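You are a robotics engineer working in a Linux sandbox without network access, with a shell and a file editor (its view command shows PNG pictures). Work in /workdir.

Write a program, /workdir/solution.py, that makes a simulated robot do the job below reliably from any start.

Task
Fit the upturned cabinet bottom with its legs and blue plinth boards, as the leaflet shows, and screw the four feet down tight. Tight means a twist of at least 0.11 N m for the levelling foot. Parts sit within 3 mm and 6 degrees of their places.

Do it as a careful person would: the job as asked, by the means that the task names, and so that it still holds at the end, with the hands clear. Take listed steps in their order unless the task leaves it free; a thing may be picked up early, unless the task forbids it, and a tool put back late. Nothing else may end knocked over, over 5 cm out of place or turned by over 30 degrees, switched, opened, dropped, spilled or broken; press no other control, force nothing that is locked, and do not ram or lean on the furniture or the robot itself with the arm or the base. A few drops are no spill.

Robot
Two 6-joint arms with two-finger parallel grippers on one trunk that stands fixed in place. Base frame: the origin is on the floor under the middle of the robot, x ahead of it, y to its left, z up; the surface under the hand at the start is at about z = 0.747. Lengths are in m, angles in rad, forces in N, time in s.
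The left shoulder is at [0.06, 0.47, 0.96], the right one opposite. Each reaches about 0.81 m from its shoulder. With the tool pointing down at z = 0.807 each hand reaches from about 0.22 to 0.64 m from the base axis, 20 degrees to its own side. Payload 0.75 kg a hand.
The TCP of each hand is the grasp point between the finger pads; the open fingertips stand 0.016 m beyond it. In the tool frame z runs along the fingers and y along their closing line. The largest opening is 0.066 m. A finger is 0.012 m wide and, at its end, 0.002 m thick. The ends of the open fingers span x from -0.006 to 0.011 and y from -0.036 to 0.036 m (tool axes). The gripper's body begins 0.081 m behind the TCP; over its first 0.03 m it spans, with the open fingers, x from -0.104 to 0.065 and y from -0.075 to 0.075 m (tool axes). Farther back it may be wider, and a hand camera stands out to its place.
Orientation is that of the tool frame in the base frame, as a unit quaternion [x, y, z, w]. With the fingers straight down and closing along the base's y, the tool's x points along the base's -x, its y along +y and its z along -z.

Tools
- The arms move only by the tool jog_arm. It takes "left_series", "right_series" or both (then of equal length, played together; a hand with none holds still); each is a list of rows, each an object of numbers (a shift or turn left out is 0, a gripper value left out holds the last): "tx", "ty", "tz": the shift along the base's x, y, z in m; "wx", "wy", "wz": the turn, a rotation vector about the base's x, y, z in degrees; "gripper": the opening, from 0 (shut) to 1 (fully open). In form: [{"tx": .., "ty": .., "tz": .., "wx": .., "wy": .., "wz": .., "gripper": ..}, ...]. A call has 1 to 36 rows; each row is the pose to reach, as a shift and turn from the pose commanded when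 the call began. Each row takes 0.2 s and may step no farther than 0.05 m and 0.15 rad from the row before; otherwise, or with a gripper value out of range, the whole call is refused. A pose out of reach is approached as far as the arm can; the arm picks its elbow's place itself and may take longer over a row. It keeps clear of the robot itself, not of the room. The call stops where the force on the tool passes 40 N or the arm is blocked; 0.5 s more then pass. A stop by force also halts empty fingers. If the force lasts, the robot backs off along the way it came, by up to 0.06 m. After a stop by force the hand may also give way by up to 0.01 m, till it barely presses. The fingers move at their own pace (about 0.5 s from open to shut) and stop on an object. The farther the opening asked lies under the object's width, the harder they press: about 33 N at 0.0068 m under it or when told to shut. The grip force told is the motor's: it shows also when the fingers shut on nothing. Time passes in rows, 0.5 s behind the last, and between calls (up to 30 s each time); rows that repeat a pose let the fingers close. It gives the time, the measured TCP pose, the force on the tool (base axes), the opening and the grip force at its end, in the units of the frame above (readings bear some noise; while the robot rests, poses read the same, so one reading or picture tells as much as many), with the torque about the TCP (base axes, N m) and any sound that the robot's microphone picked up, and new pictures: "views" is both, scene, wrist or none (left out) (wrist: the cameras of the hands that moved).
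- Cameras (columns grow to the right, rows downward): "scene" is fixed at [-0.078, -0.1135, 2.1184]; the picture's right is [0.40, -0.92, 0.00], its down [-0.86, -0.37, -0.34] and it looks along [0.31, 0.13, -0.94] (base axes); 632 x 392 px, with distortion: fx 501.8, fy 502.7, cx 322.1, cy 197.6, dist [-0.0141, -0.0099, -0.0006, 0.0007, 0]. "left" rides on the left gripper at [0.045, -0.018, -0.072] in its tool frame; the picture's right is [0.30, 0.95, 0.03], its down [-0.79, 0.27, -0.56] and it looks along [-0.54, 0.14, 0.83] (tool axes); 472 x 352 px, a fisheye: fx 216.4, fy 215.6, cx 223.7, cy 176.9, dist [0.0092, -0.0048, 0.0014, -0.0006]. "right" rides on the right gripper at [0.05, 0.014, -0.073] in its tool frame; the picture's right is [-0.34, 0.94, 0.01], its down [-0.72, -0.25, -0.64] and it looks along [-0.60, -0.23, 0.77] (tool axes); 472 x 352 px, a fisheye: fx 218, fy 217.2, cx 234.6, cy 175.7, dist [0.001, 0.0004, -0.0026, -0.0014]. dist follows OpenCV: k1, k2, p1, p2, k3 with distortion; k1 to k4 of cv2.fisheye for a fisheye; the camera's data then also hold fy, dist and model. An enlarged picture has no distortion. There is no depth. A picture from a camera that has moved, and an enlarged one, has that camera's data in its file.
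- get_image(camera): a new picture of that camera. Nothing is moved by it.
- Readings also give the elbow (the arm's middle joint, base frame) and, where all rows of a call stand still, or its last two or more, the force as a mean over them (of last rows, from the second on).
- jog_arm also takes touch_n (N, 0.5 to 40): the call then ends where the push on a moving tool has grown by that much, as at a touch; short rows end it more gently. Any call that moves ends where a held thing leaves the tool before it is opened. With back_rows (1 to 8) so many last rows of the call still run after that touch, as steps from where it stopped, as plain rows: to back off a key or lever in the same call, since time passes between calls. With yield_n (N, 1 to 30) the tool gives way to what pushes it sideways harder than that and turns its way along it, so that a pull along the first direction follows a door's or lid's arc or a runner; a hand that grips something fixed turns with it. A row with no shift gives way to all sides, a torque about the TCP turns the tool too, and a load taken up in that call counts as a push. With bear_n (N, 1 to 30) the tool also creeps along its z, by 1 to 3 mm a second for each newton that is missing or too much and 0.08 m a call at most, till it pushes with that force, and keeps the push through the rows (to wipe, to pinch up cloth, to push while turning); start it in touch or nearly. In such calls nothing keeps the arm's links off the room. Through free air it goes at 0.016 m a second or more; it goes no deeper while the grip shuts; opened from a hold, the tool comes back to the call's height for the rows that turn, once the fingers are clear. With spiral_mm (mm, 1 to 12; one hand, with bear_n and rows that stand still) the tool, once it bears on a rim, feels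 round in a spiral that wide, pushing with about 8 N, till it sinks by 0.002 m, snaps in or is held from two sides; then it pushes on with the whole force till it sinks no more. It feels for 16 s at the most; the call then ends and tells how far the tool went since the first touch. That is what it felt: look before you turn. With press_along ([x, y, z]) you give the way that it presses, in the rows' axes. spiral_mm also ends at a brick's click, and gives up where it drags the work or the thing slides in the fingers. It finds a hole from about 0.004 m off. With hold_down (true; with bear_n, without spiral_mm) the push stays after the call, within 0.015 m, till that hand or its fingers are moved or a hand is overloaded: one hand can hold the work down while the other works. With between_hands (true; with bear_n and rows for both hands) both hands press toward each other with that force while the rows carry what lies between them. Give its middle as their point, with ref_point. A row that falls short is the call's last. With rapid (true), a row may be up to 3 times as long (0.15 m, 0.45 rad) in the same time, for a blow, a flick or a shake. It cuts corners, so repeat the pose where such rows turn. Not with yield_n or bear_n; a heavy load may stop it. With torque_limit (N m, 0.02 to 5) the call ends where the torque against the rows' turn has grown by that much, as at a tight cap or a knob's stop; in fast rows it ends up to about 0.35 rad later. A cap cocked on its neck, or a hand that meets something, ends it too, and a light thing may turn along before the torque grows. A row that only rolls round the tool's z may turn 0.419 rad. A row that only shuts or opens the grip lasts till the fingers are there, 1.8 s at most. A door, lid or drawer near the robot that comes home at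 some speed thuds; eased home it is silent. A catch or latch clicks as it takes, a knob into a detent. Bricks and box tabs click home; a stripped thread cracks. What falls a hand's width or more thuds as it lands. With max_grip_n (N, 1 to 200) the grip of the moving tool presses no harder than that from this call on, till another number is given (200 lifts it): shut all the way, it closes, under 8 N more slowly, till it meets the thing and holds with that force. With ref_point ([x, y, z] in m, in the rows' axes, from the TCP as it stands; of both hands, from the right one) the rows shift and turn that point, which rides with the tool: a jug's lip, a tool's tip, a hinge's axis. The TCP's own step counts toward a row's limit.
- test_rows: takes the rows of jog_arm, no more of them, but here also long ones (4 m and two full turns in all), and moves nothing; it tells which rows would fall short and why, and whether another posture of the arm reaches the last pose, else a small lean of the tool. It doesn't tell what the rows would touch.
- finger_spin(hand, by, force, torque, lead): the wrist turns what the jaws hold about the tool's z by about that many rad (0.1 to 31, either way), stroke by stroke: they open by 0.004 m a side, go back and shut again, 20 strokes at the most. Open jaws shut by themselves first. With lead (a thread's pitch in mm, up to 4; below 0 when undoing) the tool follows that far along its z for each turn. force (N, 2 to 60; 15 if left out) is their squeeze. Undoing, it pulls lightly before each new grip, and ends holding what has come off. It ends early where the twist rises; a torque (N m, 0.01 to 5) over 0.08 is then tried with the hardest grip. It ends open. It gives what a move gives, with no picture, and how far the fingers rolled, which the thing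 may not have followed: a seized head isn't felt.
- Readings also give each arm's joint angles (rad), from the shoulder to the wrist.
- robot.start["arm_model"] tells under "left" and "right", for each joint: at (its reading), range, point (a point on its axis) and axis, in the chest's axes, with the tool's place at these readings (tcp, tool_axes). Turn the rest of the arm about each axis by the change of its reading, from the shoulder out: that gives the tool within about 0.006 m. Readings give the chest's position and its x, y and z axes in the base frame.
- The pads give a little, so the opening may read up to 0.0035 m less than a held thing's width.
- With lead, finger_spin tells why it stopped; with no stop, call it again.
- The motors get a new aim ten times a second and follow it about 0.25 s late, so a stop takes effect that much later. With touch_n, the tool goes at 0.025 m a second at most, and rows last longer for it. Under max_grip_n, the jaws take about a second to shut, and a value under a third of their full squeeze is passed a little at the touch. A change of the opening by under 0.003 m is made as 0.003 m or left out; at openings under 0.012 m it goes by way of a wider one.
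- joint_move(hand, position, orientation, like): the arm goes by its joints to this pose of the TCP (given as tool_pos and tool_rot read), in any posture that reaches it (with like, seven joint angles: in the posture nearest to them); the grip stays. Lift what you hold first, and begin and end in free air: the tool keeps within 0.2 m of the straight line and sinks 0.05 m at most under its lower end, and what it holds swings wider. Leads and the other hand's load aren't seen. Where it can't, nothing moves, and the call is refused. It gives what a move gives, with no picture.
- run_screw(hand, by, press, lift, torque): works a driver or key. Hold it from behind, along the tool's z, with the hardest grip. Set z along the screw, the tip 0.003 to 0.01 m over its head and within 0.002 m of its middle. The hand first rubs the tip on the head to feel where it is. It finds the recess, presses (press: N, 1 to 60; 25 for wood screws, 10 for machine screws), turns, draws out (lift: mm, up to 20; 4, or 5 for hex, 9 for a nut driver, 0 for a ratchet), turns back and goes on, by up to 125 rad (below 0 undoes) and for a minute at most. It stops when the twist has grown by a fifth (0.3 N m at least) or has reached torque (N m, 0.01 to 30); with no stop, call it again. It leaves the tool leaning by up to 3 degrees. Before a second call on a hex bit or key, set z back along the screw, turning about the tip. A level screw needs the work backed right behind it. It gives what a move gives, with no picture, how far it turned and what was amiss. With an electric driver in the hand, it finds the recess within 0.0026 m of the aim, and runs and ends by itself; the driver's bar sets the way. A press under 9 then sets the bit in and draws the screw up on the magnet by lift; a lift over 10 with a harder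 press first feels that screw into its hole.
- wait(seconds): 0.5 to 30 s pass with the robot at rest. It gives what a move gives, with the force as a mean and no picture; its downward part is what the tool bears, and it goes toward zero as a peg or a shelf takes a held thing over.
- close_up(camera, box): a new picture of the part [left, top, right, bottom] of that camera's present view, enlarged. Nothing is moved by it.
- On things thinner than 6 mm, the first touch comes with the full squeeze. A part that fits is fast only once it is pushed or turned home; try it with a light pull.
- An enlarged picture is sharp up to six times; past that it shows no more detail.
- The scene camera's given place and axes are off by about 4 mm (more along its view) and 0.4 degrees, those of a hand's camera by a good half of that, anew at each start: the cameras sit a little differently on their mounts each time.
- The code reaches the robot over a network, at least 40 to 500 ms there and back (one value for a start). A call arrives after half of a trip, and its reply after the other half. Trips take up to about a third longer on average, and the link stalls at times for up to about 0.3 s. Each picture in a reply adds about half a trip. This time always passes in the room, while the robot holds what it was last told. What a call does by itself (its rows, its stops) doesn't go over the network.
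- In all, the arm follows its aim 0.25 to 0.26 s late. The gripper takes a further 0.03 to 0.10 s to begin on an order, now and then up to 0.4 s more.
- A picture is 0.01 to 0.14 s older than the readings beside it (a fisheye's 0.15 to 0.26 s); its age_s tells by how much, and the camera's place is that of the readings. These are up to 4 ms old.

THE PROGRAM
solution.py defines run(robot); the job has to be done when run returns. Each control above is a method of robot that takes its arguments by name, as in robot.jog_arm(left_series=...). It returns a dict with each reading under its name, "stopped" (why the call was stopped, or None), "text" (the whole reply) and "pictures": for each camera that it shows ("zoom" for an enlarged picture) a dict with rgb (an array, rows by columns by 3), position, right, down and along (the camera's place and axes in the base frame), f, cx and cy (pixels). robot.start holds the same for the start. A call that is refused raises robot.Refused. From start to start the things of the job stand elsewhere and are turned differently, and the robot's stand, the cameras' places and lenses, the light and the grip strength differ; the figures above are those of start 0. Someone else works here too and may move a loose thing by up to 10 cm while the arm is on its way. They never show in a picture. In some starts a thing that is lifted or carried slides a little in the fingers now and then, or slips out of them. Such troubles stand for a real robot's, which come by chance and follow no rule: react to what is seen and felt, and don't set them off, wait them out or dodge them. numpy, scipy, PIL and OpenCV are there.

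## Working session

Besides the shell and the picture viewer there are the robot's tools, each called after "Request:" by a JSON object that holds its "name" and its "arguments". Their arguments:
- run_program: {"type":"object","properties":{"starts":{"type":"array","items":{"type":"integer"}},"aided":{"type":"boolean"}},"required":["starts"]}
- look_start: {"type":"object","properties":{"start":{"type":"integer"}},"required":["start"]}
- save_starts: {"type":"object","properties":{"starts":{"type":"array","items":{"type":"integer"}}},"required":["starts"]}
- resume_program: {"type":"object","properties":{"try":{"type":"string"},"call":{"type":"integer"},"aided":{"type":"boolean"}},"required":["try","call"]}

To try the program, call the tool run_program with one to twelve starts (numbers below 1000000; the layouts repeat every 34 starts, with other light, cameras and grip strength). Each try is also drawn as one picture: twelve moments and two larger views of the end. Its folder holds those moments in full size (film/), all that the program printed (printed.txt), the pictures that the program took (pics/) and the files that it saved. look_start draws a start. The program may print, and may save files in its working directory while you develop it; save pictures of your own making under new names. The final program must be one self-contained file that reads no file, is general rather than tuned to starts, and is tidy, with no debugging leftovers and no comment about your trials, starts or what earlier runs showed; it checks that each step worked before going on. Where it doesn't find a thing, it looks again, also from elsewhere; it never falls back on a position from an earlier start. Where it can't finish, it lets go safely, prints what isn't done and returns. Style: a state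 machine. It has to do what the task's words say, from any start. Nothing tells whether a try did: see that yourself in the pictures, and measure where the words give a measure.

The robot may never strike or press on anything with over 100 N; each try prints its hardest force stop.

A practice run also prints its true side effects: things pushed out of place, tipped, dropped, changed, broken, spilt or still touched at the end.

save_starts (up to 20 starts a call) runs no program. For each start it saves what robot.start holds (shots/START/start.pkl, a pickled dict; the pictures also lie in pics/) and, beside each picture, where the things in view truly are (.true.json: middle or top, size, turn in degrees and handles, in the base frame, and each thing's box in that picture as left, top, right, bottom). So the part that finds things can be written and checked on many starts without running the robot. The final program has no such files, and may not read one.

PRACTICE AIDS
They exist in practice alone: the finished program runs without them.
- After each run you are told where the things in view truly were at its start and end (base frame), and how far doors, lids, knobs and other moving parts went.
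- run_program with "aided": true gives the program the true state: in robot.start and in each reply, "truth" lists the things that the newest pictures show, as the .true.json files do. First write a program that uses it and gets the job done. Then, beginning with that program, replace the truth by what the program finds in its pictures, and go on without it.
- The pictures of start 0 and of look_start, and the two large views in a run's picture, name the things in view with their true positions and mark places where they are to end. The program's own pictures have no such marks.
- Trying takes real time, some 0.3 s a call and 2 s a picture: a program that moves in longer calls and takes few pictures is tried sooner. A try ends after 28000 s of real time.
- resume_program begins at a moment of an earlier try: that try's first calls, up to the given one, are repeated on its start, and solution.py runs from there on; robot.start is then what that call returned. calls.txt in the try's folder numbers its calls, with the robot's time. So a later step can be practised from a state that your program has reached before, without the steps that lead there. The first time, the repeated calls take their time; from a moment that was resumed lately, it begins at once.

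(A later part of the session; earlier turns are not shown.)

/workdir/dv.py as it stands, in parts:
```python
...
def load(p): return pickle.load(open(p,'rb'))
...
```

```bash
cd /workdir; cat src/i_job.py | sed -n 470,868p
```

```text
            if not first:
                self.fix([view], kit.loose_solids())
            elif not self.sight_panel(view, search(panel, kit.P, [view], doubt, tries=30000)):
                self.sight_panel(view, find_panel(view, panel, kit.P[2, 3]))
        if first:
            kit.obstacles = find_leaflet(kit, views) + find_grinder(kit, views)
        self.surveys += 1
        kit.loose = list(filter(kit.slot_of, kit.loose))
        self.scan(views)
        return self.choose

    def inspect(self):
        """Looks round one spot from three sides."""
        self.use(min(self.arms.values(), key=lambda arm: norm(arm.chain.shoulder - self.spot) - 0.05 * (arm is self.arm)))
        arm, views = self.arm, []
        outward = heading(self.spot - arm.chain.shoulder) + self.rng.uniform(-0.3, 0.3)
        for yaw, distance in ((-1.2, 0.24), (0, 0.28), (1.2, 0.24)):
            target = np.r_[self.spot[:2], self.kit.P[2, 3]] - 0.03 * rot((outward + yaw) * Z) @ X
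            self.travel(arm.vantage(target, distance, outward + yaw), FULL_OPEN)
            views.append(arm.look())
            self.fix(views[-1:], self.kit.loose_solids())
        self.scan(views, self.spot, 0.16)
        return self.choose

    def choose(self):
        """Plans the next move for the first open slot. Parts that lie on the panel come first.

        All feet are started before one is tightened, since that twist rocks the other legs."""
        kit = self.kit
        slot = self.slot = min(kit.open_slots(), key=lambda s: s.turned > 300 * DEG, default=None)
        if slot is None:
            return self.review
        if self.arm.clock > TIME_LIMIT or slot.moves > 70:
            return self.finish
        slot.moves += 1
        parts = [part for part in kit.loose if part.kind == slot.kind and kit.slot_of(part) in (slot, None)]
        for group in (list(filter(kit.slot_of, parts)), list(filter(kit.on_panel, parts)), parts):
            for effort, enough in enumerate((5, 14, np.inf)):
                moves = [self.plan(part, effort) for part in group]
                if any(move.cost < enough for move in moves):
                    self.move, self.part = min(zip(moves, group), key=lambda pair: pair[0].cost)
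                    return self.approach
            if slot.reopened and any(map(kit.slot_of, group)):
                slot.done, slot.unhooked = True, False
                kit.loose.remove(group[0])
                return self.choose
        for self.part in parts:
            if not self.part.inspected and not kit.slot_of(self.part):
                return self.lose(kit.middle(self.part))
        return self.hunt

    def hunt(self):
        """No part for the open slot is known or can be taken: looks somewhere else."""
        kit, lookout = self.kit, LOOKOUTS[self.hunts % len(LOOKOUTS)]
        self.hunts += 1
        if self.hunts > 4 * len(LOOKOUTS):
            return self.finish
        if lookout is None:
            return self.survey
        kit.loose = [part for part in kit.loose if part.kind != self.slot.kind or kit.slot_of(part)]
        self.spot = kit.point(*lookout)
        return self.inspect

    def approach(self):
        """Brings the open hand over the part, and looks until the part stays where the hand expects it.

        If a part seems to jump though its slot holds it, the arm is unsteady in this posture, and another is taken."""
        self.use(self.move.arm)
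        arm, part, planned = self.arm, self.part, self.part.T
        if part.kind == 'leg' and abs(part.T[2, 2]) < 0.7:
            if self.locate([self.look_into(part)], covariance(6 * MM, 0.1)).T[:3, 2] @ part.T[:3, 2] < 0:
                part.T = part.T @ self.shape.flip
                return self.choose
        way = way_in(part.T @ self.move.grasp)
        self.travel(shift(-1.3 * HOVER * way) @ part.T @ self.move.grasp, self.move.opening)
        tilt = 0.04 if part.T[2, 2] > 0.999 else 0.12
        in_slot = self.kit.slot_of(part)
        if in_slot:
            self.fix([arm.look()], self.kit.loose_solids())
        for attempt in range(5):
            fit = self.locate([arm.zoom(apply(part.T, self.shape.corners), 45)], covariance(6 * MM, [tilt, tilt, 0.08]))
            step, change = gap(part.T, fit.T, self.kit.middle(part)), gap(planned, fit.T, self.kit.middle(part))
            if fit.score < GOOD_FIT or (in_slot and attempt and norm(step[:3]) > 4 * MM):
                break
            part.T, part.evidence = fit.T, max(part.evidence, 4)
            if self.kit.is_fitted(part):
                break
            if norm(change[:3]) > 0.015 or norm(change[3:]) > 0.2 or arm.slack(part.T @ self.move.grasp) < -3 * MM:
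                return self.choose
            if attempt and norm(step[:3]) < 2.5 * MM:
                return self.pry if isinstance(self.move, Pry) else self.grasp
            arm.poise(shift(-0.8 * HOVER * way) @ part.T @ self.move.grasp, way)
        self.let_down()
        return self.verify if self.kit.slot_of(part) else self.lose(self.kit.middle(part))

    def grasp(self):
        arm, part, T = self.arm, self.part, self.part.T @ self.move.grasp
        if arm.descend(T, way_in(T)):
            arm.grip(0)
            if self.holding:
                meant = inv(self.move.grasp)
                across_pads = gap(meant, inv(arm.T) @ part.T, np.zeros(3)) * [1, 0, 1, 0, 1, 0]
                arm.held = inv(arm.calibration.bracket()) @ nudge(meant, across_pads, np.zeros(3))
                if not self.kit.slot_of(part):
                    return self.lift
                return self.centre if self.move.final else self.lift_out
            arm.grip(self.move.opening)
        self.withdraw()
        self.let_down()
        return self.choose

    def pry(self):
        """Slides a finger under the edge of a fallen board and raises it, so that it swings in line with the pads."""
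        arm, move = self.arm, self.move
        beside, under = self.part.T @ move.grasp, self.part.T @ move.under
        if arm.descend(beside, way_in(beside)):
            arm.line(under, 0.003, free=False)
            for rise, squeeze in ((0.035, 8), (0.055, FULL_GRIP)):
                arm.grip(0, max_grip_n=squeeze)
                arm.line(shift(rise * Z) @ under, 0.003, free=False)
            if self.holding:
                move.grasp, arm.held = move.square, inv(move.square @ arm.calibration.bracket())
                return self.stow
            if arm.width > self.grasps.width:
                arm.line(under, 0.004, free=False)
                arm.line(beside, 0.002, move.opening, free=False)
        self.withdraw()
        self.let_down()
        return self.lose(self.kit.middle(self.part))

    def lift(self):
        """Raises the part a little, to see that it comes. A skew grasp may wedge it, and is then made lighter."""
        arm, start = self.arm, self.arm.T
        for rise, squeeze in ((0.016, FULL_GRIP), (0.024, 8 if self.move.skew else FULL_GRIP)):
            arm.line(shift(-rise * way_in(start)) @ start, 0.006, free=False, max_grip_n=squeeze)
            free = gap(arm.T, start)[:3] @ way_in(start) > 8 * MM
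            if not free:
                arm.relax()
            if squeeze < FULL_GRIP:
                arm.grip(0, max_grip_n=FULL_GRIP)
            if free or not self.holding:
                return self.carry
        return self.abandon

    def abandon(self):
        """Lowers a part that can't be moved until it stands, lets go of it, and looks at it afresh."""
        self.let_down()
        self.press(self.arm.carried, 2.5, 5 * MM, -2 * SAFE_HEIGHT)
        self.let_go()
        return self.lose(self.kit.middle(self.part))

    def lift_out(self):
        """Draws the part out of its slot in stages, each of them aimed anew."""
        start = self.arm.T
        for rise in np.linspace(0, self.depth + 8 * MM, 6)[1:]:
            self.arm.line(shift(rise * Z) @ start, 0.005)
            if not self.holding:
                self.arm.held = None
                self.arm.grip(self.move.opening)
                self.withdraw()
                return self.choose
        return self.carry

    def carry(self):
        arm, move = self.arm, self.move
        above = shift((0.02 + move.final * self.depth) * Z) @ move.goal
        for _ in range(2):
            arrived = self.withdraw(0.026) and self.travel(arm.tool_for(above))
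            if not self.holding:
                return self.lose(arm.T[:3, 3])
            if arrived:
                self.check_hand()
                return self.enter if move.final else self.set_down
        return self.abandon

    def stow(self):
        """Picks a free place for the part in the hand."""
        arm, terrain = self.arm, self.kit.terrain(self.part)
        stops, tolls = self.stops(self.part, terrain, True)
        costs = pose_costs(arm, arm.tool_for(stops), terrain, self.move.opening) + tolls + 6 * (stops[:, 2, 2] < 0.99)
        costs += self.rng.uniform(0, 0.5, len(costs))
        self.move.goal, self.move.final = stops[costs.argmin()], False
        return self.carry

    def set_down(self):
        """Lowers the part until it stands; where it meets something too soon, another place is tried."""
        self.slot.moves += 1
        self.hover(self.move.goal, 6 * MM + 9 * MM * (self.part.kind in NESTS), tries=2)
        for force in (2.5, 5):
            height = self.press(self.move.goal, force, 3.5 * MM, -8 * MM)
            if not self.holding:
                return self.lose(self.arm.T[:3, 3])
            if height < 6 * MM or self.slot.moves > 60:
                return self.release
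        self.kit.bumps.append(self.move.goal[:3, 3])
        return self.stow

    def enter(self):
        """Lines the part up with its opening, and feels and sees whether it goes in."""
        arm, slot, goal, mouth = self.arm, self.slot, self.move.goal, self.depth
        attempt = slot.tries % 9
        slot.tries += 1
        if attempt == 8 or norm(gap(arm.carried @ self.move.grasp, arm.T)[3:]) > 18 * DEG or not self.within_reach(goal):
            return self.stow
        if slot.kind == 'foot':
            return self.start_thread
        if slot.kind == 'socket':
            self.peek()
        self.hover(goal, mouth + 8 * MM, tries=1)
        opening, pinch = self.sight_opening(self.check_hand())
        aim = self.aim_beside(opening, (attempt + 1) // 3 * 0.8 * MM, slot.tries)
        if slot.kind == 'short':
            self.ease_in(aim, (-1) ** slot.tries, max(pinch / 2 + 0.8 * MM, 0))
        else:
            self.hover(aim, mouth + 4.5 * MM, tries=4)
        for depth in (7, 14)[:len(self.leads)]:
            height = self.try_at(aim, PUSHES[slot.kind][0] * (1 + attempt / 8), mouth - depth * MM)
            if not self.holding:
                return self.slipped
            if len(self.leads) > 1:
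                self.check_hand()
                height = self.lead_offsets()[:, 2].max()
            if height > mouth - 2.5 * MM:
                return self.back_out
            if height < mouth - 6 * MM:
                break
        return self.seat

    def start_thread(self):
        """Feels for the leg's bore with the foot's stem.

        A foot that has caught its thread takes the leg along, so it is lifted only a little between tries."""
        opening = self.peek()
        self.hover(opening, self.depth + 8 * MM, tries=1)
        self.check_hand()
        rim = self.feel_rim(opening)
        for count, distance in enumerate(FEELING if abs(rim - self.depth) < 3.5 * MM else ()):
            aim = self.aim_beside(opening, distance * MM, count)
            if not count or self.offset(opening)[2] > rim - 1.2 * MM:
                self.hover(aim, rim + (3.5 if count else 4.5) * MM, tries=3)
            height = self.try_at(aim, PUSHES['foot'][0], rim - 7 * MM)
            if not self.holding:
                return self.slipped
            if height < rim - IN_BORE:
                self.slot.turned, self.move.rim = 0.0, rim
                return self.centre
            self.arm.relax()
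        return self.back_out

    def centre(self):
        """Brings a part that stands in its slot upright, and to the slot's middle."""
        arm, goal = self.arm, self.move.goal
        height = self.offset(goal)[2]
        self.part.T = shift(height * Z) @ goal
        touch_up = self.slot.reopened and (self.slot.twists > 1 if self.slot.kind == 'foot' else height < 3 * MM)
        aim = self.part.T
        for _ in range(3):
            if norm(self.lead_offsets()[:, :2]).max() > (0.7 if touch_up else 2) * MM:
                arm.line(arm.tool_for(aim), 0.002, free=False)
                aim = shift(-0.6 * self.offset(self.part.T)[:3]) @ aim
        if not touch_up:
            return self.screw if self.slot.kind == 'foot' else self.seat
        self.press(goal, 3, 3 * MM)
        return self.release

    def seat(self):
        """Pushes the part home, and harder only while it is seen to go straight. If it sticks, it is taken afresh."""
        goal = self.move.goal
        aim = shift(gap(self.part.T, goal)[2] * Z) @ self.part.T
        for force in PUSHES[self.slot.kind][1:]:
            height = self.press(aim, force, 5 * MM)
            if not self.holding:
                return self.slipped
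            if height > 2 * MM:
                self.check_hand()
            if self.offset(goal)[2] < 2 * MM:
                return self.release
            if norm(self.lead_offsets()[:, :2]).max() > 2.2 * MM:
                break
        self.slot.jams += 1
        inside = self.lead_offsets()[:, 2].max() < max(self.depth - 10 * MM, 4 * MM)
        return self.release if inside and self.slot.jams % 3 else self.back_out

    def back_out(self):
        """Lifts the part clear of its opening, in stages so that no sideways push drags the work along."""
        arm = self.arm
        arm.relax()
        for _ in range(6):
            rise = self.depth + 8 * MM - self.lead_offsets()[:, 2].min()
            if rise > 4 * MM:
                arm.line(shift(min(rise, 0.02) * Z) @ arm.T, 0.005)
        return self.enter if self.holding else self.slipped

    def slipped(self):
        """The part has left the hand at its slot."""
        self.part.T, self.arm.held = shift(self.depth / 3 * Z) @ self.move.goal, None
        self.arm.grip(self.grasps.width + 9 * MM)
        self.withdraw()
        return self.verify

    def screw(self):
        """Turns the foot as far as the arm can, or until it takes the full twist.

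        It goes slowly where the thread may end, since a twist that overshoots tilts the board's other leg."""
        arm, slot, first, T = self.arm, self.slot, self.arm.carried, self.part.T
        start = arm.tool_for(self.upright_at(T))

        def helix(angles):
            return shift(np.outer(angles / (2 * np.pi), -THREAD_PITCH * Z)) @ sweep(start, T[:3, 3], angles)
        count = max(6, 3 + stroke_lengths(arm, helix(FULL_TURN), self.kit.terrain(self.part), self.grasps.width + 9 * MM)[3])
        degrees = np.arange(1, round(FULL_TURN[:count][-1] / DEG) + 1)
        tight_at = min((s.turned for s in self.kit.slots if s.twists > 1), default=0)
        free = (max(FREE_TURN, tight_at - 70 * DEG) - slot.turned) / DEG
        angles = DEG * degrees[(degrees % 8 == 0) | (degrees > free) | (degrees < 15 * slot.twists)]
        stopped = arm.wind(helix(angles), self.tip, PUSHES['foot'][0], torque_limit=TWIST)['stopped']
        turned = wrap(heading(first[:3, 0]) - heading(arm.carried[:3, 0]) - 170 * DEG) + 170 * DEG
        slot.turned += turned
        slot.twists = ('torque' in str(stopped)) * (1 + slot.twists * (turned < 35 * DEG))
        return self.check_thread if self.offset(self.move.goal)[2] > self.move.rim - 1.3 * IN_BORE else self.release

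    def check_thread(self):
        """The foot has risen in its first stroke: feels whether its stem is still in the bore."""
        rim = self.move.rim
        height = self.press(self.upright_at(self.move.goal), PUSHES['foot'][0], 3.5 * MM, rim - 7 * MM)
        return self.release if height < rim - IN_BORE else self.back_out

    def release(self):
        self.let_go()
        if self.move.skew:
            return self.lose(self.kit.middle(self.part))
        return self.verify if self.move.final and (self.part.kind != 'foot' or self.slot.twists > 1) else self.choose

    def verify(self):
        """Sees whether the part stands in its slot and how far in, if need be from other sides."""
        arm, kit, part, slot = self.arm, self.kit, self.part, self.slot
        outward = heading(kit.middle(part) - arm.chain.shoulder)
        for yaw in (0, -0.8, 0.8):
            if yaw:
                self.travel(arm.vantage(kit.middle(part), 0.2, outward + yaw), FULL_OPEN)
            views = [arm.look(), arm.zoom(apply(part.T, self.shape.corners), 60)]
            self.fix(views, kit.loose_solids())
            fit = self.locate(views, covariance([2 * MM, 2 * MM, 6 * MM], 0.03))
            if fit.score > 0.48:
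                break
        else:
            return self.lose(kit.middle(part))
        part.T, misfit = fit.T, kit.misfit(slot, fit.T)
        fast, height = (slot.twists > 1, TOLERANCE) if part.kind == 'foot' else (abs(misfit[5]) < 4 * DEG, 2.2 * MM)
        if fast and norm(misfit[:2]) < 2.5 * MM and abs(misfit[2]) < height and norm(misfit[3:5]) < 4 * DEG:
            slot.done = True
            kit.loose.remove(part)
        elif slot.twists > 1:
            self.let_down()
        return self.choose

    def review(self):
        """Measures the work, and reopens the slots of unhooked boards, or else of the feet, or else of the boards."""
        kit, fits = self.kit, self.measure()
        self.reviews += 1
        unhooked = [slot for slot in fits if self.unhooked(slot, fits)]
        for slot in fits:
            slot.unhooked = slot in unhooked and self.reviews < REVIEWS - 4
        off = [slot for slot in fits if slot.unhooked and self.wants_work(slot, fits)]
        for kind in ('foot', 'long', 'short') * (self.reviews < REVIEWS):
            off = off or [slot for slot in fits if slot.kind == kind and self.wants_work(slot, fits)]
        for slot in kit.slots:
            slot.unhooked = slot.unhooked and bool(off) and self.reviews < REVIEWS - 2
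            if slot in off:
                kit.reopen(slot, fits[slot])
        if kit.open_slots():
            return self.choose
        for slot, fit in fits.items():
            slot.done = self.fault(slot, fit) < TOLERANCE and slot not in unhooked
        return self.finish

    def recover(self):
        """After a call that failed: puts away what the hand holds, and looks afresh."""
        if self.arm.held is not None:
            self.part.T = self.arm.carried
            return self.release if self.kit.slot_of(self.part) else self.stow
        return self.survey if self.sightings and self.faults < 5 else self.finish

    def finish(self):
        self.use(self.arm.other)
        self.use(self.arm.other)


def run(robot):
    job = Job(robot)
    state = job.gauge
    while state and job.faults < 10:
        try:
            state = state()
        except (robot.Refused, ArithmeticError, LookupError, TypeError, ValueError, cv2.error) as fault:
            print(f'The step "{state.__name__}" failed: {fault}')
            job.faults += 1
            state = job.recover
    undone = [slot.name for slot in job.kit.slots if not slot.done]
    print('Not done: ' + ', '.join(undone) if undone else 'All parts are fitted and the feet are tight.')
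```

```bash
cd /workdir; awk '{print}' runs/049_start151/calls.txt | cut -c1-110 | awk 'NR<4 || (NR%1==0 && NR>0)' | grep -n "" | sed -n '1,3p'; wc -l runs/049_start151/calls.txt; ls runs/049_start151; ls runs/049_start151/film; cat tmp/pp.py; cat dev.py | head -120
```

```text
1:1 1.1 s jog_arm
2:2 2.4 s wait
3:3 2.7 s get_image
1291 runs/049_start151/calls.txt
calls.txt
film
film.png
pics
printed.txt
solution.py
00_0s.png
01_57s.png
02_183s.png
03_283s.png
04_437s.png
05_850s.png
06_1075s.png
07_1498s.png
08_1855s.png
09_2318s.png
10_3167s.png
11_3444s.png
import sys,glob
from PIL import Image,ImageDraw
run,cols,h=sys.argv[1],int(sys.argv[2]),int(sys.argv[3]); ims=[]
for n in sys.argv[4:]:
    im=Image.open(glob.glob('/workdir/runs/%s/pics/%03d_*.png'%(run,int(n)))[0]).convert('RGB'); im=im.resize((int(im.width*h/im.height),h),Image.LANCZOS); ImageDraw.Draw(im).text((4,4),n,fill=(255,0,0)); ims.append(im)
w=max(i.width for i in ims); W=Image.new('RGB',(w*cols,h*((len(ims)-1)//cols+1)))
for i,im in enumerate(ims): W.paste(im,(i%cols*w,i//cols*h))
W.save('/workdir/tmp/m.png')
import sys; sys.path.insert(0,'/workdir')
import devlog,pickle,time,traceback
asm=devlog.build(); globals().update({k:v for k,v in asm.__dict__.items() if not k.startswith('__')})
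from PIL import Image
np.set_printoptions(precision=2,suppress=True,linewidth=200)
exec(open('/workdir/dv.py').read().split('np.set_printoptions')[1].split('\n',1)[1])
U=np.array([1e3]*3+[57.3]*3)
def _slim(v):
    d=dict(v.__dict__); d.pop('maps',None); d.pop('tone',None); d.pop('paints',None); return d
def _fat(v,d):
    v.__dict__.update(d); v.tone=cv2.GaussianBlur(v.rgb.astype(np.float32),(0,0),0.7)
View.__getstate__=_slim; View.__setstate__=_fat
def _slimkit(k):
    d=dict(k.__dict__); d['_templates']={}; d['_grasps']={}; return d
Kit.__getstate__=_slimkit
# ---- tracing
LOG=[]
def say(*a):
    LOG.append(' '.join(str(x) for x in a)); open('trace.txt','a').write(LOG[-1]+'\n')
def f1(v): return '['+' '.join('%.1f'%x for x in v)+']'
class G: j=None; R=None; k=0; snaps=True
_search=asm.search
def search_(shape,T,views,spread,others=Solids(),*a,**k):
    f=_search(shape,T,views,spread,others,*a,**k); j=G.j
    if j is None: return f
    name=next((n for n,s in j.kit.shapes.items() if s is shape),'work'); piv=at(T,shape.middle) if name!='work' else j.arm.T[:3,3]
    say('     see',name,'%.2f'%f.score,f.count,f1(gap(T,f.T,piv)*U),'#%d'%G.R.n); G.k+=1
    if G.snaps and name!='panel': Image.fromarray(overlay(views[-1],[(shape,f.T,(0,255,0) if name=='work' else (255,0,0))],z=2,others=others)).save('s%03d_%d_%s.jpg'%(G.R.n,G.k,name),quality=80)
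    return f
asm.search=search_
def wrap_(cls,name,show):
    f=getattr(cls,name)
    def g(self,*a,**k):
        r=f(self,*a,**k)
        if G.j is not None: show(self,r,*a,**k)
        return r
    g.__name__=name; setattr(cls,name,g)
def extra(r): return ' | '.join(l for l in r['text'].split('\n') if not l.startswith(('left_','right_','chest','truth','clock','stops so far')) and 'joints allow' not in l)[:250]
def _jog(a,r,*x,**k):
    if r['stopped'] or extra(r): say('     !! #%d'%G.R.n,extra(r)[:150])
wrap_(Arm,'jog',_jog)
wrap_(Arm,'grip',lambda a,r,w,**k:say('    grip %.1f -> %.1f'%(w*1e3,a.width*1e3),'F',f1(a.force),f1(gap(G.j.part.T@G.j.move.grasp,a.T)*U) if w==0 and a.held is None else ''))
def _off(j,goal): return f1(np.kron(np.eye(2),j.kit.P[:3,:3].T)@j.offset(goal)*U)
wrap_(Job,'hover',lambda j,r,goal,h,tries=0:say('    hover %.1f'%(h*1e3),_off(j,goal),'F',f1(j.arm.force),'#%d'%G.R.n))
wrap_(Job,'sight_opening',lambda j,r,v:say('    opening',f1(np.kron(np.eye(2),j.kit.P[:3,:3].T)@gap(j.move.goal,r[0],at(j.move.goal,j.leads.mean(0)))*U),'pinch %.1f'%(r[1]*1e3)))
wrap_(Job,'ease_in',lambda j,r,goal,end,room:say('    eased',end,'%.1f'%(room*1e3),_off(j,goal),'F',f1(j.arm.force)))
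wrap_(Job,'press',lambda j,r,goal,force,step,stop=0:say('    press %.0f to %.1f'%(force,stop*1e3),_off(j,goal),'F',f1(j.arm.force),'load %.1f #%d'%(j.arm.load,G.R.n)))
wrap_(Arm,'wind',lambda a,r,poses,*x,**k:say('    wind %d rows, turned before %.0f'%(len(poses),G.j.slot.turned/DEG),'left',f1(gap(poses[-1],a.T)*U),'F',f1(a.force),'M',r[a.side+'_torque'],'w%.1f'%(a.width*1e3),'h %.1f'%(G.j.offset(G.j.move.goal)[2]*1e3)))
wrap_(Arm,'_absorb',lambda a,r,reply:a.posture[3]<0.25 and say('     !! elbow %.2f'%a.posture[3]))
wrap_(Arm,'gauge',lambda a,r:say('    gauge',a.side,r,f1(gap(a.told_mount,a.calibration.mount)*U)))
wrap_(Job,'centre',lambda j,r:say('    centred',_off(j,j.move.goal),'F',f1(j.arm.force)))
def _find(s,r,w):
    tr=[t for t in (G.R.truth or []) if t['name'] in KIND]; o=[]
    for p in r:
        c=s.kit.middle(p); o.append('%s %.1f (%d,%d,%d) t%.0f'%(p.kind,p.evidence,*(c*1e3),np.arccos(min(1,p.T[2,2]))/DEG))
    say('    found',{k:v for k,v in w.items() if v},'; '.join(o))
wrap_(Scout,'find',_find)
def _measure(j,r):
    kit=j.kit; say('    MEAS',' '.join('%s%s(%.1f,%.1f,%.1f)%s'%(''.join(x[0] for x in s.name.split()[:-1]),s.name.split()[-1][0].upper(),*(kit.misfit(s,f.T)[:3]@kit.P[:3,:3]*1e3),('' if f.score>.5 else 's%.2f'%f.score)+('G%.1f/%.1f'%tuple(np.array(kit.in_grooves(r,s))*1e3) if s.kind=='short' else '')) for s,f in r.items() if s.kind not in('socket','leg')))
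wrap_(Job,'measure',_measure)
_ft=asm.fit_together
def ft_(*a):
    j,G.j=G.j,None
    if j is not None: pickle.dump((j,a,G.R.truth),open('meas%d.pkl'%G.R.n,'wb'))
    r=_ft(*a); G.j=j; return r
asm.fit_together=ft_
def true_offsets(j,truth):
    if not truth: return ''
    kit=j.kit; got={}
    for t in truth:
        kind=KIND.get(t['name'])
        if not kind: continue
        c=np.array(t['centre']); mid=lambda s:at(kit.homes(s)[0],kit.shapes[kind].middle)
        s=min((s for s in kit.slots if s.kind==kind),key=lambda s:norm(mid(s)-c))
        if norm(mid(s)-c)<0.04: got[s]=(at(inv(kit.P),mid(s)),at(inv(kit.P),c),t['tilt'])
    ref=[v for s,v in got.items() if s.kind=='socket']
    if len(ref)<3: return 'few sockets'
    a=np.array([v[0] for v in ref]); b=np.array([v[1] for v in ref]); A=(a-a.mean(0))@[1,1j,0]; B=(b-b.mean(0))@[1,1j,0]; w=(B*A.conj()).sum()/(abs(A)**2).sum()
    o=[]
    for s in kit.slots:
        if s in got and s.kind not in('socket','leg'):
            m,c,t=got[s]; d=((c-b.mean(0))@[1,1j,0])/w-(m-a.mean(0))@[1,1j,0]
            o.append('%s%s(%.1f,%.1f,%.1f)%s'%(''.join(x[0] for x in s.name.split()[:-1]),s.name.split()[-1][0].upper(),d.real*1e3,d.imag*1e3,((c-b.mean(0))-(m-a.mean(0)))[2]*1e3,'t%d'%t if t else ''))
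    return ' '.join(o)
def drive(robot,ck=None,until=None,patch=None,cap=4200,stall=700):
    t0=time.time()
    if ck:
        devlog.Logged.real=robot; R,j,name=pickle.load(open('/workdir/runs/'+ck,'rb')); state=getattr(j,name,None)
    else:
        R=devlog.Logged(robot); j=Job(R); state=j.gauge
    for a in j.arms.values(): a.__dict__.setdefault('first_posture',[0.9,0.3,0.,1.2,0.,1.7,0.]); a.__dict__.setdefault('posture',list(a.first_posture))
    j.__dict__.setdefault('hunts',0); G.j,G.R=j,R; counts={}; mark=(-1,0)
    if patch: state=patch(j) or state
    try:
        while state:
            name=state.__name__; counts[name]=counts.get(name,0)+1
            if name in('choose','enter','inspect','review'): pickle.dump((R,j,name),open('ck%d.pkl'%R.n,'wb'))
            info=''
            if name=='approach':
                m=j.move; lean=lambda T:np.arccos(min(1,-(T@m.grasp)[2,2]))/DEG
                info='%s %s cost %.1f final %s lean %.0f/%.0f at %s'%(j.slot.name,m.arm.side,m.cost,m.final,lean(j.part.T),lean(j.part.T if m.goal is None else m.goal),f1(j.kit.middle(j.part)*1e3))
            say('%s #%d t=%.0f real=%.0f'%(name.upper(),R.n,j.arm.clock,time.time()-t0),info)
            if until and until(j,name): break
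            nd=sum(s.done for s in j.kit.slots)
            if nd!=mark[0]: mark=(nd,time.time())
            if time.time()-t0>cap or time.time()-mark[1]>stall*(1+(nd>11)): print('DEV ABORT',name,R.n); break
            state=state()
            if name=='review' or (name=='verify' and j.slot.kind=='foot'): say('    TRUE',true_offsets(j,R.truth))
            if name=='verify': say('    misfit',f1(j.kit.misfit(j.slot,j.part.T)*U),j.slot.done)
    except Exception: traceback.print_exc(file=sys.stdout)
    print(sum(s.done for s in j.kit.slots),'done; reviews',j.reviews,'real %.0f'%(time.time()-t0),true_offsets(j,R.truth) if j.reviews else '')
    R.save(); return j
def oldpatch(j):
    old=j.kit; kit=j.kit=Kit(); kit.settle(old.P,old.k); kit.loose=old.loose
    for a,b in zip(kit.slots,old.slots):
        a.done=b.done
        if b is j.slot: j.slot=a
    for a in j.arms.values():
        a.told_mount=a.calibration.mount; a.aim=a.chain.angles(a.reading)
    j.arm.jog(np.zeros((1,6)))
```

```bash
cd /workdir; ls runs/049_start151/pics | head -8; python - <<'E'
import json,glob
import numpy as np
L=[l.split() for l in open('runs/049_start151/calls.txt')]
n=0
for w in L:
    if w[3] in('get_image','close_up'):
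        n+=1
        if 780<float(w[1])<1300:
            f=glob.glob('runs/049_start151/pics/%03d_*.json'%n)
            d=json.load(open(f[0])) if f else {}
            print(w[0],w[1],w[3],n,f[0].split('/')[-1] if f else '',np.round(d.get('position',[0]),3))
E
```

```text
000_left.json
000_left.png
000_right.json
000_right.png
000_scene.json
000_scene.png
003_left.json
003_left.png
472 784.1 close_up 108 108_zoom.json [0.442 0.064 0.897]
476 790.0 close_up 109  [0]
483 805.2 get_image 110  [0]
484 805.6 close_up 111 111_left.json [0.414 0.068 0.89 ]
487 809.9 get_image 112 112_zoom.json [0.414 0.068 0.89 ]
488 810.3 close_up 113  [0]
511 840.9 get_image 114  [0]
512 841.2 close_up 115  [0]
515 851.4 close_up 116  [0]
520 859.4 close_up 117  [0]
527 873.4 get_image 118  [0]
528 873.8 close_up 119  [0]
531 878.1 get_image 120  [0]
532 878.5 close_up 121  [0]
550 901.5 get_image 122  [0]
551 901.9 close_up 123  [0]
554 910.0 close_up 124  [0]
557 913.9 close_up 125  [0]
565 932.6 get_image 126 126_left.json [0.442 0.065 0.896]
566 933.0 close_up 127 127_zoom.json [0.442 0.065 0.896]
569 937.2 get_image 128  [0]
570 937.6 close_up 129  [0]
589 962.9 get_image 130 130_left.json [0.413 0.067 0.89 ]
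590 963.3 close_up 131 131_zoom.json [0.413 0.067 0.89 ]
596 990.1 get_image 132  [0]
599 996.7 get_image 133  [0]
602 1003.3 get_image 134  [0]
607 1025.3 get_image 135  [0]
610 1034.1 get_image 136  [0]
613 1039.5 get_image 137  [0]
617 1077.4 close_up 138  [0]
620 1085.7 close_up 139  [0]
623 1093.0 close_up 140  [0]
626 1100.6 get_image 141  [0]
629 1106.3 get_image 142  [0]
632 1112.3 get_image 143 143_left.json [0.443 0.066 0.898]
635 1135.3 get_image 144 144_zoom.json [0.443 0.066 0.898]
638 1140.7 get_image 145  [0]
641 1146.2 get_image 146  [0]
644 1159.3 close_up 147  [0]
647 1163.2 close_up 148 148_left.json [0.414 0.068 0.888]
655 1179.8 get_image 149 149_zoom.json [0.414 0.068 0.888]
658 1185.7 get_image 150  [0]
661 1191.5 get_image 151  [0]
667 1226.9 get_image 152  [0]
670 1232.4 get_image 153  [0]
673 1237.6 get_image 154  [0]
676 1259.8 get_image 155  [0]
679 1265.4 get_image 156  [0]
682 1275.1 get_image 157  [0]
687 1293.7 get_image 158  [0]
```

```bash
cd /workdir; cat src/g_find.py | sed -n 150,288p; cat src/h_kit.py
```

```text
        mat = tone[area & (abs(x) < 350) & (abs(y - 25) < 150) & ~view.hidden_by(self.kit.fixtures().grown(4 * MM))]
        maps = np.zeros(free.shape + (4, 2), np.float32)
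        if len(mat) > 500:
            tone = tone - np.median(mat[mat[:, 2] > np.median(mat[:, 2])], 0) + [0, 0, 0.015]
            for material, up in np.ndindex(4, 2):
                like = np.exp(-0.5 * norm((tone - PAINTS[material, up]) / PAINTS[material, 2]) ** 2)
                maps[..., material, up] = np.log(0.1 + like / (like[area].mean() + 0.1 * like + 1e-3))
        return maps

    def explain(self, solids):
        """Takes the pixels that these solids cover out of the search."""
        for view, free in zip(self.views, self.free):
            free[1:-1, 1:-1] &= ~view.hidden_by(solids)

    def evidence(self, kind, poses, tolerance=1):
        """How well the views bear out a part at each pose; tolerance is in pixels."""
        return in_batches(lambda some: self._evidence(kind, some, tolerance), poses, 2000)

    def _evidence(self, kind, poses, tolerance):
        template = self.kit.template(kind)
        total, seen = np.zeros((2, len(poses)))
        for view, free, paint in zip(self.views, self.free, self.paints):
            uv = view.project(at(poses, template.middle))
            index = np.flatnonzero((abs(uv - view.size / 2) < view.size / 2 + 20).all(1))
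            T = poses[index]
            sight = at(inv(T), view.eye) - template.middle
            way, weight = (sight @ WAYS.T).argmax(1), np.minimum(0.4 / norm(sight), 1) ** 2
            edges, faces, beside = (rows[way, ::tolerance] for rows in (template.edges, template.faces, template.beside))
            votes, cells = edge_votes(view, edges, T, tolerance)
            lines = ((votes - 0.36 - 0.05 * tolerance) * free[cells]).mean(1)
            seen[index] += weight * free[cells].mean(1)
            cells = view.cells(view.project(apply(T, faces[..., :3])))
            up = (faces[..., 3:6] * T[:, None, 2, :3]).sum(2) > 0.45
            colours = (paint[cells + (faces[..., 6].astype(int), up.astype(int))] * free[cells]).mean(1)
            cells = view.cells(view.project(apply(T, beside)))
            spill = (paint[cells][:, :, template.materials].max((2, 3), initial=0) * free[cells]).mean(1)
            total[index] += weight * np.maximum(5 * lines + 0.6 * colours - 0.8 * spill, -0.6)
        corners = apply(inv(self.kit.P) @ poses, self.kit.shapes[kind].corners)
        sunk = (self.kit.ground(corners) - corners[..., 2]).max(1)
        return (2 * total / np.sqrt(seen + 0.5) - 0.6 * (poses[:, 2, 2] < 0.9999)
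                - np.maximum(sunk - 3 * MM * tolerance, 0) / (5 * MM) - self.kit.mistrust(kind, poses))

    def seeds(self, kind, tilted, trust):
        """Random poses of a part at rest; the greater the trust, the more they keep to where its colours show."""
        count = 30000 if tilted else 15000
        kit, template, rng = self.kit, self.kit.template(kind), self.rng
        grid = np.stack(np.meshgrid(*map(np.arange, self.low, self.high, [self.CELL] * 3), indexing='ij'), -1)
        points = apply(kit.P, grid.reshape(-1, 3))
        votes = -9.0 * in_batches(lambda some: kit.obstacles.hide(kit.point(0, 0, 400), some), points, 20000)
        for view, free, paint in zip(self.views, self.free, self.paints):
            odds = cv2.GaussianBlur(paint[:, :, template.materials].max((2, 3), initial=-1.0) * free, (0, 0), 2)
            votes += odds[view.cells(view.project(points))]
        votes = trust * np.clip(votes, -3, 2.5).reshape(grid.shape[:3])
        weights = np.exp(votes[:, :, 2:12].max(2)).ravel()
        n = 12 * count
        centres = grid[:, :, 0].reshape(-1, 3)[rng.choice(len(weights), n, p=weights / weights.sum())]
        tilts = rng.uniform(-np.pi, np.pi, (n, 1)) * np.eye(3)[rng.integers(1 + (kind == 'socket'), size=n)]
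        tilts[::2] = np.outer(rng.choice(LYING[kind], n // 2) * DEG, X)
        R = rot(rng.uniform(-np.pi, np.pi, (n, 1)) * Z) @ rot(tilted * tilts)
        perch = 18 * (tilted and self.close)
        ground = np.where(rng.random(n) < 0.6, kit.ground(centres, panel=True), rng.uniform(TABLE_Z, perch, n) * MM)
        heart = np.median(template.core, 0)
        centres[:, 2] = ground - (R[:, 2] @ (kit.shapes[kind].corners - heart).T).min(1)
        poses = pose(R, centres - R @ heart)

        def score(some):
            cells = np.rint((apply(some, template.core) - self.low) / self.CELL).astype(int)
            return votes[tuple(np.clip(cells, 0, np.array(votes.shape) - 1).T)].mean(0)
        scores = in_batches(score, poses, 20000)
        _, place = np.unique(np.rint(centres[:, :2] / 0.015) @ [1000, 1], return_inverse=True)
        order = np.lexsort((-scores, place))
        rank = np.arange(n) - np.searchsorted(place[order], place[order])
        return kit.P @ poses[order[np.argsort(rank / (0.002 * count) - scores[order])[:count]]]

    def distinct(self, kind, poses, scores, count, each):
        """The best poses, of which only so many may lie at one place."""
        order = np.argsort(-scores)[:10 * count + 3000]
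        centres = at(poses[order], self.kit.shapes[kind].middle)
        chosen = []
        while len(order) and len(chosen) < count:
            near = norm(centres - centres[0]) < 0.02
            chosen += list(order[near][:each])
            order, centres = order[~near], centres[~near]
        return poses[chosen]

    def climb(self, kind, poses, rounds):
        """Improves poses by random steps; those that stand upright stay so."""
        shape = self.kit.shapes[kind]
        swing = min(0.3, 0.012 / norm(shape.corners - shape.middle).max())
        scatter = np.array([1.5 * MM / swing, 5 * MM, 4 * MM, 0.3, swing, swing])
        for tolerance, size, count, each in rounds:
            poses = self.distinct(kind, poses, self.evidence(kind, poses, tolerance), count, each)
            steps = self.rng.normal(size=(24, len(poses), 6)) * scatter * size * (self.rng.random((24, len(poses), 6)) < 0.6)
            steps[:2] = 0
            steps[1, :, 5] = np.pi / 2
            steps[:, poses[:, 2, 2] > 0.9999, 3:5] = 0
            poses = (poses @ nudge(pose(), steps.reshape(-1, 6), shape.middle).reshape(24, -1, 4, 4)).reshape(-1, 4, 4)
        return self.distinct(kind, poses, self.evidence(kind, poses), 12, 1)

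    def candidates(self, kind, tilted, trust):
        """The likeliest poses: on the ground, part way in an open slot, or toppled at its mouth."""
        slots = [slot for slot in self.kit.slots if slot.kind == kind and not slot.done]
        poses = [self.seeds(kind, tilted, trust)]
        for slot in slots:
            poses.append(shift(np.outer(np.arange(0, slot.depth, 3) * MM, Z)) @ self.kit.homes(slot)[0])
            if tilted and self.close and kind == 'foot':
                poses.append(nudge(poses[-1][-1], self.rng.normal(size=(4000, 6)) * [0.015, 0.015, 0.006, 0.7, 0.7, 0]))
        return self.climb(kind, np.concatenate(poses),
                          ((3, 1, 200, 10), (2, 0.6, 100, 6), (2, 0.5, 60, 4), (1, 0.3, 40, 3), (1, 0.2, 24, 2)))

    def polish(self, kind, T):
        """The best pose of a part that lies about here, upright or not."""
        middle = self.kit.shapes[kind].middle
        steps = self.rng.normal(size=(3000, 6)) * [5 * MM, 5 * MM, 8 * MM, 0.5, 0.5, 0.5]
        steps[1500:, 3:] = np.outer(self.rng.uniform(-np.pi, np.pi, 1500), T[:3, 0])
        rounds = ((2, 0.8, 20, 20), (1, 0.5, 12, 12)) + ((1, 0.3, 6, 6), (1, 0.15, 4, 4)) * 2
        best = np.array([self.climb(kind, poses, rounds)[0] for poses in (T[None], nudge(T, steps, at(T, middle)))])
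        return best[self.evidence(kind, best).argmax()]

    def find(self, wanted):
        """Up to the wanted number of parts of each kind: the clear ones first, then those that lie askew."""
        wanted, found, pool = dict(wanted), [], {kind: np.zeros((0, 4, 4)) for kind in wanted}
        later = [((0, 1), 1, 1.0)] if self.close else [((0, 1), 0.7, 3.5), ((0, 0, 1), 0.2, 2.2)]
        for tilts, trust, least in [((0,), 1, 3.5)] + later:
            for kind in filter(wanted.get, wanted):
                pool[kind] = np.concatenate([pool[kind]] + [self.candidates(kind, tilted, trust) for tilted in tilts])
            while any(wanted.values()):
                scores = {kind: self.evidence(kind, pool[kind]) for kind in wanted if wanted[kind]}
                scores = {kind: s for kind, s in scores.items() if s.max() > least}
                if not scores:
                    break
                kind = max(scores, key=lambda kind: self.WORTH[kind] * scores[kind].max())
                T = self.polish(kind, pool[kind][scores[kind].argmax()])
                if kind in ('short', 'leg') and T[2, 2] < 0:
                    T = T @ self.kit.shapes[kind].flip
                found.append(Part(kind, T, self.evidence(kind, T[None])[0], self.close))
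                self.explain(self.kit.shapes[kind].solids.moved(T))
                wanted[kind] -= 1
        return found


# ---------------------------------------------------------------- what is known of the work

class Part:
    """A loose part: its pose, the evidence on which it was found, and whether that was from near by."""

    def __init__(self, kind, T, evidence, inspected):
        self.kind, self.T, self.evidence, self.inspected = kind, T, evidence, inspected

    @property
    def fallen(self):
        """Whether it is a board that lies on a face."""
        return self.kind in ('long', 'short') and abs(self.T[2, 1]) > 0.5


class Slot:
    """Where a part belongs: its pose on the panel, how many turns of it fit, how deep it goes in,
    and the points of the part that enter first.

    A short board is unhooked if it has left a groove; it is then put aside until the rest is right."""

    def __init__(self, name, kind, place, yaw, turns, depth, *leads):
        self.name, self.kind, self.turns = name, kind, turns
        self.place, self.yaw, self.depth, self.leads = np.array(place, float), yaw, depth, np.array(leads, float)
        self.rise = 85 if kind in ('long', 'short') else depth + 25
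        self.done = self.unhooked = False
        self.moves = self.tries = self.jams = self.twists = self.turned = self.reopened = 0


def list_slots():
    """The leaflet's steps in their order, each with its far row first."""
    d = DIM
    sides, rows = ((1, 'left'), (-1, 'right')), ((-1, 'far'), (1, 'near'))
    corners = [(f'{row} {side}', i * d['leg_x'], j * d['leg_y']) for j, row in rows for i, side in sides]
    leg_top = d['floor_z'] + d['leg_z']
    collars = [(i * d['leg_x'], d['collar_y'], d['collar_low']) for i, _ in sides]
    tongues = [(i * d['short_x'], 0, 0) for i, _ in sides]
    return ([Slot(n + ' socket', 'socket', (x, y, 0), 0, 2, d['dowel_z'], -d['dowel_z'] * Z) for n, x, y in corners]
            + [Slot(n + ' leg', 'leg', (x, y, d['floor_z']), 0, 4, d['cup_z'] - d['floor_z'], 0 * Z) for n, x, y in corners]
            + [Slot(n + ' long board', 'long', (0, j * (d['leg_y'] + d['collar_y']), 0), np.pi * (j > 0), 1,
                    leg_top - d['collar_low'], *collars) for j, n in rows]
            + [Slot(n + ' short board', 'short', (i * d['groove_x'], 0, 0), np.pi / 2, 2, d['board_z'], *tongues)
               for i, n in sides]
            + [Slot(n + ' foot', 'foot', (x, y, leg_top), 0, 24, d['stem_z'], -d['stem_z'] * Z) for n, x, y in corners])


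class Kit:
    """The panel's pose P, the kit's scale k, the slots and the loose parts.

    Letdowns note where a part was not found or could not be taken, and with which pose of the hand.
    Bumps are places where a part that was to be put down met something."""

    def __init__(self):
        self.models = build_shapes(DIM)
        self.slots, self.obstacles = list_slots(), Solids()
        self.loose, self.letdowns, self.bumps = [], [], []
        self.settle(pose(), 0.96)

    def settle(self, P, k):
        self.P, self.k = P, k
        self.shapes = {kind: shape.scaled(k * MM) for kind, shape in self.models.items()}
        self.fittings = kit_fittings().scaled(k * MM).moved(P)
        self._templates, self._grasps = {}, {}

    def template(self, kind):
        if kind not in self._templates:
            self._templates[kind] = Template(self.shapes[kind])
        return self._templates[kind]

    def grasps(self, kind):
        if kind not in self._grasps:
            self._grasps[kind] = Grasps(kind, self.shapes[kind], self.k)
        return self._grasps[kind]

    def point(self, x, y, z=0):
        return at(self.P, np.array([x, y, z]) * self.k * MM)

    def middle(self, part):
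        return at(part.T, self.shapes[part.kind].middle)

    def homes(self, slot):
        """The poses in which a part is right in this slot."""
        yaws = slot.yaw + np.arange(slot.turns) * 2 * np.pi / slot.turns
        return self.P @ pose(rot(np.outer(yaws, Z)), slot.place * self.k * MM)

    def misfit(self, slot, T):
        """The step from the nearest right pose in a slot to this one."""
        homes = self.homes(slot)
        steps = gap(homes, T, at(homes, self.shapes[slot.kind].middle))
        return steps[norm(steps[:, 3:]).argmin()]

    def started(self, slot, part):
        """Whether a loose part stands in this slot, all the way or not."""
        step = self.misfit(slot, part.T)
        was_in = slot.turned or slot.unhooked
        sway, mouth = np.array([13, slot.depth + 4] if was_in else [7, slot.depth - 2]) * self.k * MM
        return part.kind == slot.kind and norm(step[:2]) < sway and step[2] < mouth and norm(step[3:]) < 14 * DEG

    def slot_of(self, part):
        return next((slot for slot in self.slots if not slot.done and self.started(slot, part)), None)

    def open_slots(self):
        taken = [self.slot_of(part) for part in self.loose]
        return [slot for slot in self.slots if not slot.done and (slot in taken or not slot.unhooked)]

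    def reopen(self, slot, fit):
        """Counts the part of a slot as loose again, or as gone if the fit doesn't show it."""
        slot.done, slot.moves, slot.tries = False, min(slot.moves, 50), 0
        slot.reopened += 1
        if fit.score > 0.3:
            self.loose.append(Part(slot.kind, fit.T, 9, True))
        else:
            slot.twists = slot.turned = 0

    def on_panel(self, part):
        return (abs(at(inv(self.P), self.middle(part))[:2]) < self.shapes['panel'].solids.half[0, :2]).all()

    def mate(self, point):
        """The slot of the fitted part that is nearest to a point, if one is near."""
        near = [(self.shapes[s.kind].solids.moved(self.homes(s)[0]).distance(point), s) for s in self.slots if s.done]
        return min(near + [(0.02, None)], key=lambda pair: pair[0])[1]

    def in_grooves(self, fits, slot):
        """How far beside its groove the worse end of a short board stands, and how deep in it, by these fits."""
        ends, unit_length = apply(fits[slot].T, slot.leads * self.k * MM), self.k * MM
        x, y, _ = np.array([min(apply(inv(fit.T), ends), key=lambda end: end[1])
                            for s, fit in fits.items() if s.kind == 'long']).T
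        depths, deepest = DIM['board'] * unit_length - y, 0.9 * (DIM['board'] - DIM['groove_y']) * unit_length
        return abs(abs(x) - DIM['groove_x'] * unit_length).max(), max(depths.min(), depths.sum() - deepest)

    def work(self, but=None, edged=('socket', 'leg', 'long', 'short')):
        """The panel with all that is fitted, as one shape that has the edges of these kinds only."""
        work = self.shapes['panel']
        for slot in self.slots:
            if slot.done and slot is not but:
                shape = self.shapes[slot.kind].moved(inv(self.P) @ self.homes(slot)[0])
                work += shape if slot.kind in edged else Shape(shape.solids)
        return work

    def fitted_solids(self):
        return sum((self.shapes[s.kind].solids.moved(self.homes(s)[0]) for s in self.slots if s.done), Solids())

    def is_fitted(self, part):
        """Whether what was taken for a loose part lies within the parts that are fitted."""
        within = self.fitted_solids().distance(apply(part.T, self.template(part.kind).core)) < 2 * MM
        return within.mean() > 0.6 and not self.slot_of(part)

    def loose_solids(self, but=None):
        return sum((self.shapes[p.kind].solids.moved(p.T) for p in self.loose if p is not but), Solids())

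    def fixtures(self):
        """What stands on the kit board and isn't loose."""
        return self.fittings + self.work().solids.moved(self.P)

    def solids(self, but=None):
        return KIT_BOARD.scaled(self.k * MM).moved(self.P) + self.fixtures() + self.obstacles + self.loose_solids(but)

    def terrain(self, but=None):
        return Terrain(self.solids(but), self.point(0, 0, TABLE_Z)[2])

    def ground(self, points, panel=False):
        """The level of the table, the kit board or, if asked for, the panel under points given in the panel's frame."""
        x, y, _ = np.moveaxis(points, -1, 0) / (self.k * MM)
        level = np.where((abs(x) < 375) & (abs(y - 25) < 160), MAT_Z, TABLE_Z) * MM
        return np.where(panel & (abs(x) < DIM['panel_x']) & (abs(y) < DIM['panel_y']), 0, level)

    def missing(self):
        """How many parts of each kind are needed but not found."""
        counts = {kind: 0 for kind in Scout.WORTH}
        for slot in self.slots:
            counts[slot.kind] += not slot.done
        for part in self.loose:
            counts[part.kind] -= 1
        return counts

    def mistrust(self, kind, poses):
        """What speaks against a part at these poses: letdowns there, or the table's edge, which looks like one."""
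        middles = at(poses, self.shapes[kind].middle)
        return (2.0 * (apply(inv(self.P), middles)[:, 1] > 0.183)
                + sum(norm(middles - spot) < 0.02 for which, spot, _ in self.letdowns if which == kind))

    def shunning(self, tools):
        """Added costs for poses of the hand that are like one that has failed."""
        steps = [gap(tool, tools) for _, _, tool in self.letdowns]
        return sum(3.0 * ((norm(s[:, :3]) < 0.015) & (norm(s[:, 3:]) < 0.4)) for s in steps) + np.zeros(len(tools))
```

```bash
cd /workdir; python - <<'E'
import json,glob
import numpy as np
L=[l.split() for l in open('runs/049_start151/calls.txt')]
F=sorted(glob.glob('runs/049_start151/pics/*.json'),key=lambda f:int(f.split('/')[-1].split('_')[0]))[3:]
C=[w for w in L if w[3] in('get_image','close_up')]
print(len(F),len(C))
for w,f in zip(C,F):
    if 950<float(w[1])<1330:
        d=json.load(open(f))
        print(w[0],w[1],f.split('/')[-1],np.round(d.get('position',[0]),3))
E
sed -n 640,660p runs/049_start151/calls.txt | tr '\n' ';'
```

```text
341 341
589 962.9 639_right.json [0.41  0.078 0.966]
590 963.3 640_zoom.json [0.41  0.078 0.966]
596 990.1 646_left.json [0.376 0.166 1.059]
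599 996.7 650_left.json [0.33  0.17  1.123]
602 1003.3 653_left.json [0.42  0.332 1.149]
607 1025.3 658_right.json [0.244 0.04  1.129]
610 1034.1 661_right.json [ 0.295 -0.248  1.138]
613 1039.5 664_right.json [ 0.298 -0.327  1.098]
617 1077.4 669_zoom.json [ 0.219 -0.116  0.972]
620 1085.7 672_zoom.json [ 0.218 -0.116  0.974]
623 1093.0 675_zoom.json [ 0.349 -0.159  0.919]
626 1100.6 678_right.json [ 0.267 -0.072  1.007]
629 1106.3 681_right.json [ 0.305 -0.189  1.046]
632 1112.3 684_right.json [ 0.431 -0.18   1.008]
635 1135.3 688_right.json [ 0.446 -0.078  1.006]
638 1140.7 691_right.json [ 0.448 -0.188  1.043]
641 1146.2 694_right.json [ 0.553 -0.237  1.004]
644 1159.3 697_zoom.json [ 0.611 -0.168  0.944]
647 1163.2 700_zoom.json [ 0.615 -0.164  0.918]
655 1179.8 708_right.json [ 0.482 -0.104  1.002]
658 1185.7 711_right.json [ 0.472 -0.228  1.035]
661 1191.5 714_right.json [ 0.58  -0.269  1.   ]
667 1226.9 721_left.json [0.523 0.216 1.009]
670 1232.4 724_left.json [0.432 0.155 1.034]
673 1237.6 727_left.json [0.469 0.07  1.   ]
676 1259.8 730_left.json [0.302 0.102 1.046]
679 1265.4 733_left.json [0.29  0.082 1.137]
682 1275.1 737_left.json [0.333 0.411 1.136]
687 1293.7 742_right.json [ 0.348 -0.067  1.116]
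690 1301.5 745_right.json [ 0.216 -0.245  1.106]
693 1309.3 748_right.json [ 0.434 -0.42   1.073]
640 1146.0 s wait;641 1146.2 s get_image;642 1157.7 s jog_arm;643 1159.0 s wait;644 1159.3 s close_up;645 1161.6 s jog_arm;646 1162.9 s wait;647 1163.2 s close_up;648 1165.1 s jog_arm;649 1166.5 s jog_arm;650 1167.8 s jog_arm;651 1169.5 s jog_arm;652 1171.4 s jog_arm;653 1178.2 s jog_arm;654 1179.5 s wait;655 1179.8 s get_image;656 1184.2 s jog_arm;657 1185.5 s wait;658 1185.7 s get_image;659 1190.0 s jog_arm;660 1191.2 s wait;
```

Request:
{"name": "look_start", "arguments": {"start": 151}}

```text
clock: 0.0
left_tool_pos: [0.2878, 0.0183, 1.0345]
left_tool_rot: [0.003, 1.0, 0.011, -0.005]
left_force: [-0.9, 0.9, -0.7]
left_torque: [0.02, -0.03, -0.01]
left_gripper_width: 0.066
left_finger_force: 0.1
left_joint angles: [1.103, 0.59, 0.0, 0.785, 0.0, 1.791, 1.098]
left_elbow: [0.1581, 0.2769, 1.176]
right_tool_pos: [0.4194, -0.4076, 1.0228]
right_tool_rot: [-0.001, 1.0, -0.002, -0.011]
right_force: [-0.4, 0.0, -0.1]
right_torque: [0.0, -0.04, 0.0]
right_gripper_width: 0.066
right_finger_force: 0.0
right_joint angles: [0.171, 0.038, 0.0, 1.649, 0.0, 1.477, 0.169]
right_elbow: [0.1302, -0.4579, 1.2572]
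chest position: [-0.0, 0.0001, 0.96]
chest axes: [[1.0, 0.0, 0.0], [0.0, 1.0, 0.0], [0.0, 0.0, 1.0]]
pictures: runs/050_start151/pics/000_scene.png, runs/050_start151/pics/000_right.png, runs/050_start151/pics/000_left.png
```

```bash
cd /workdir; python tmp/pp.py 049_start151 4 330 658 669 672 675 684 688 691 694 697 700 708 711
```

```text
(no output)
```

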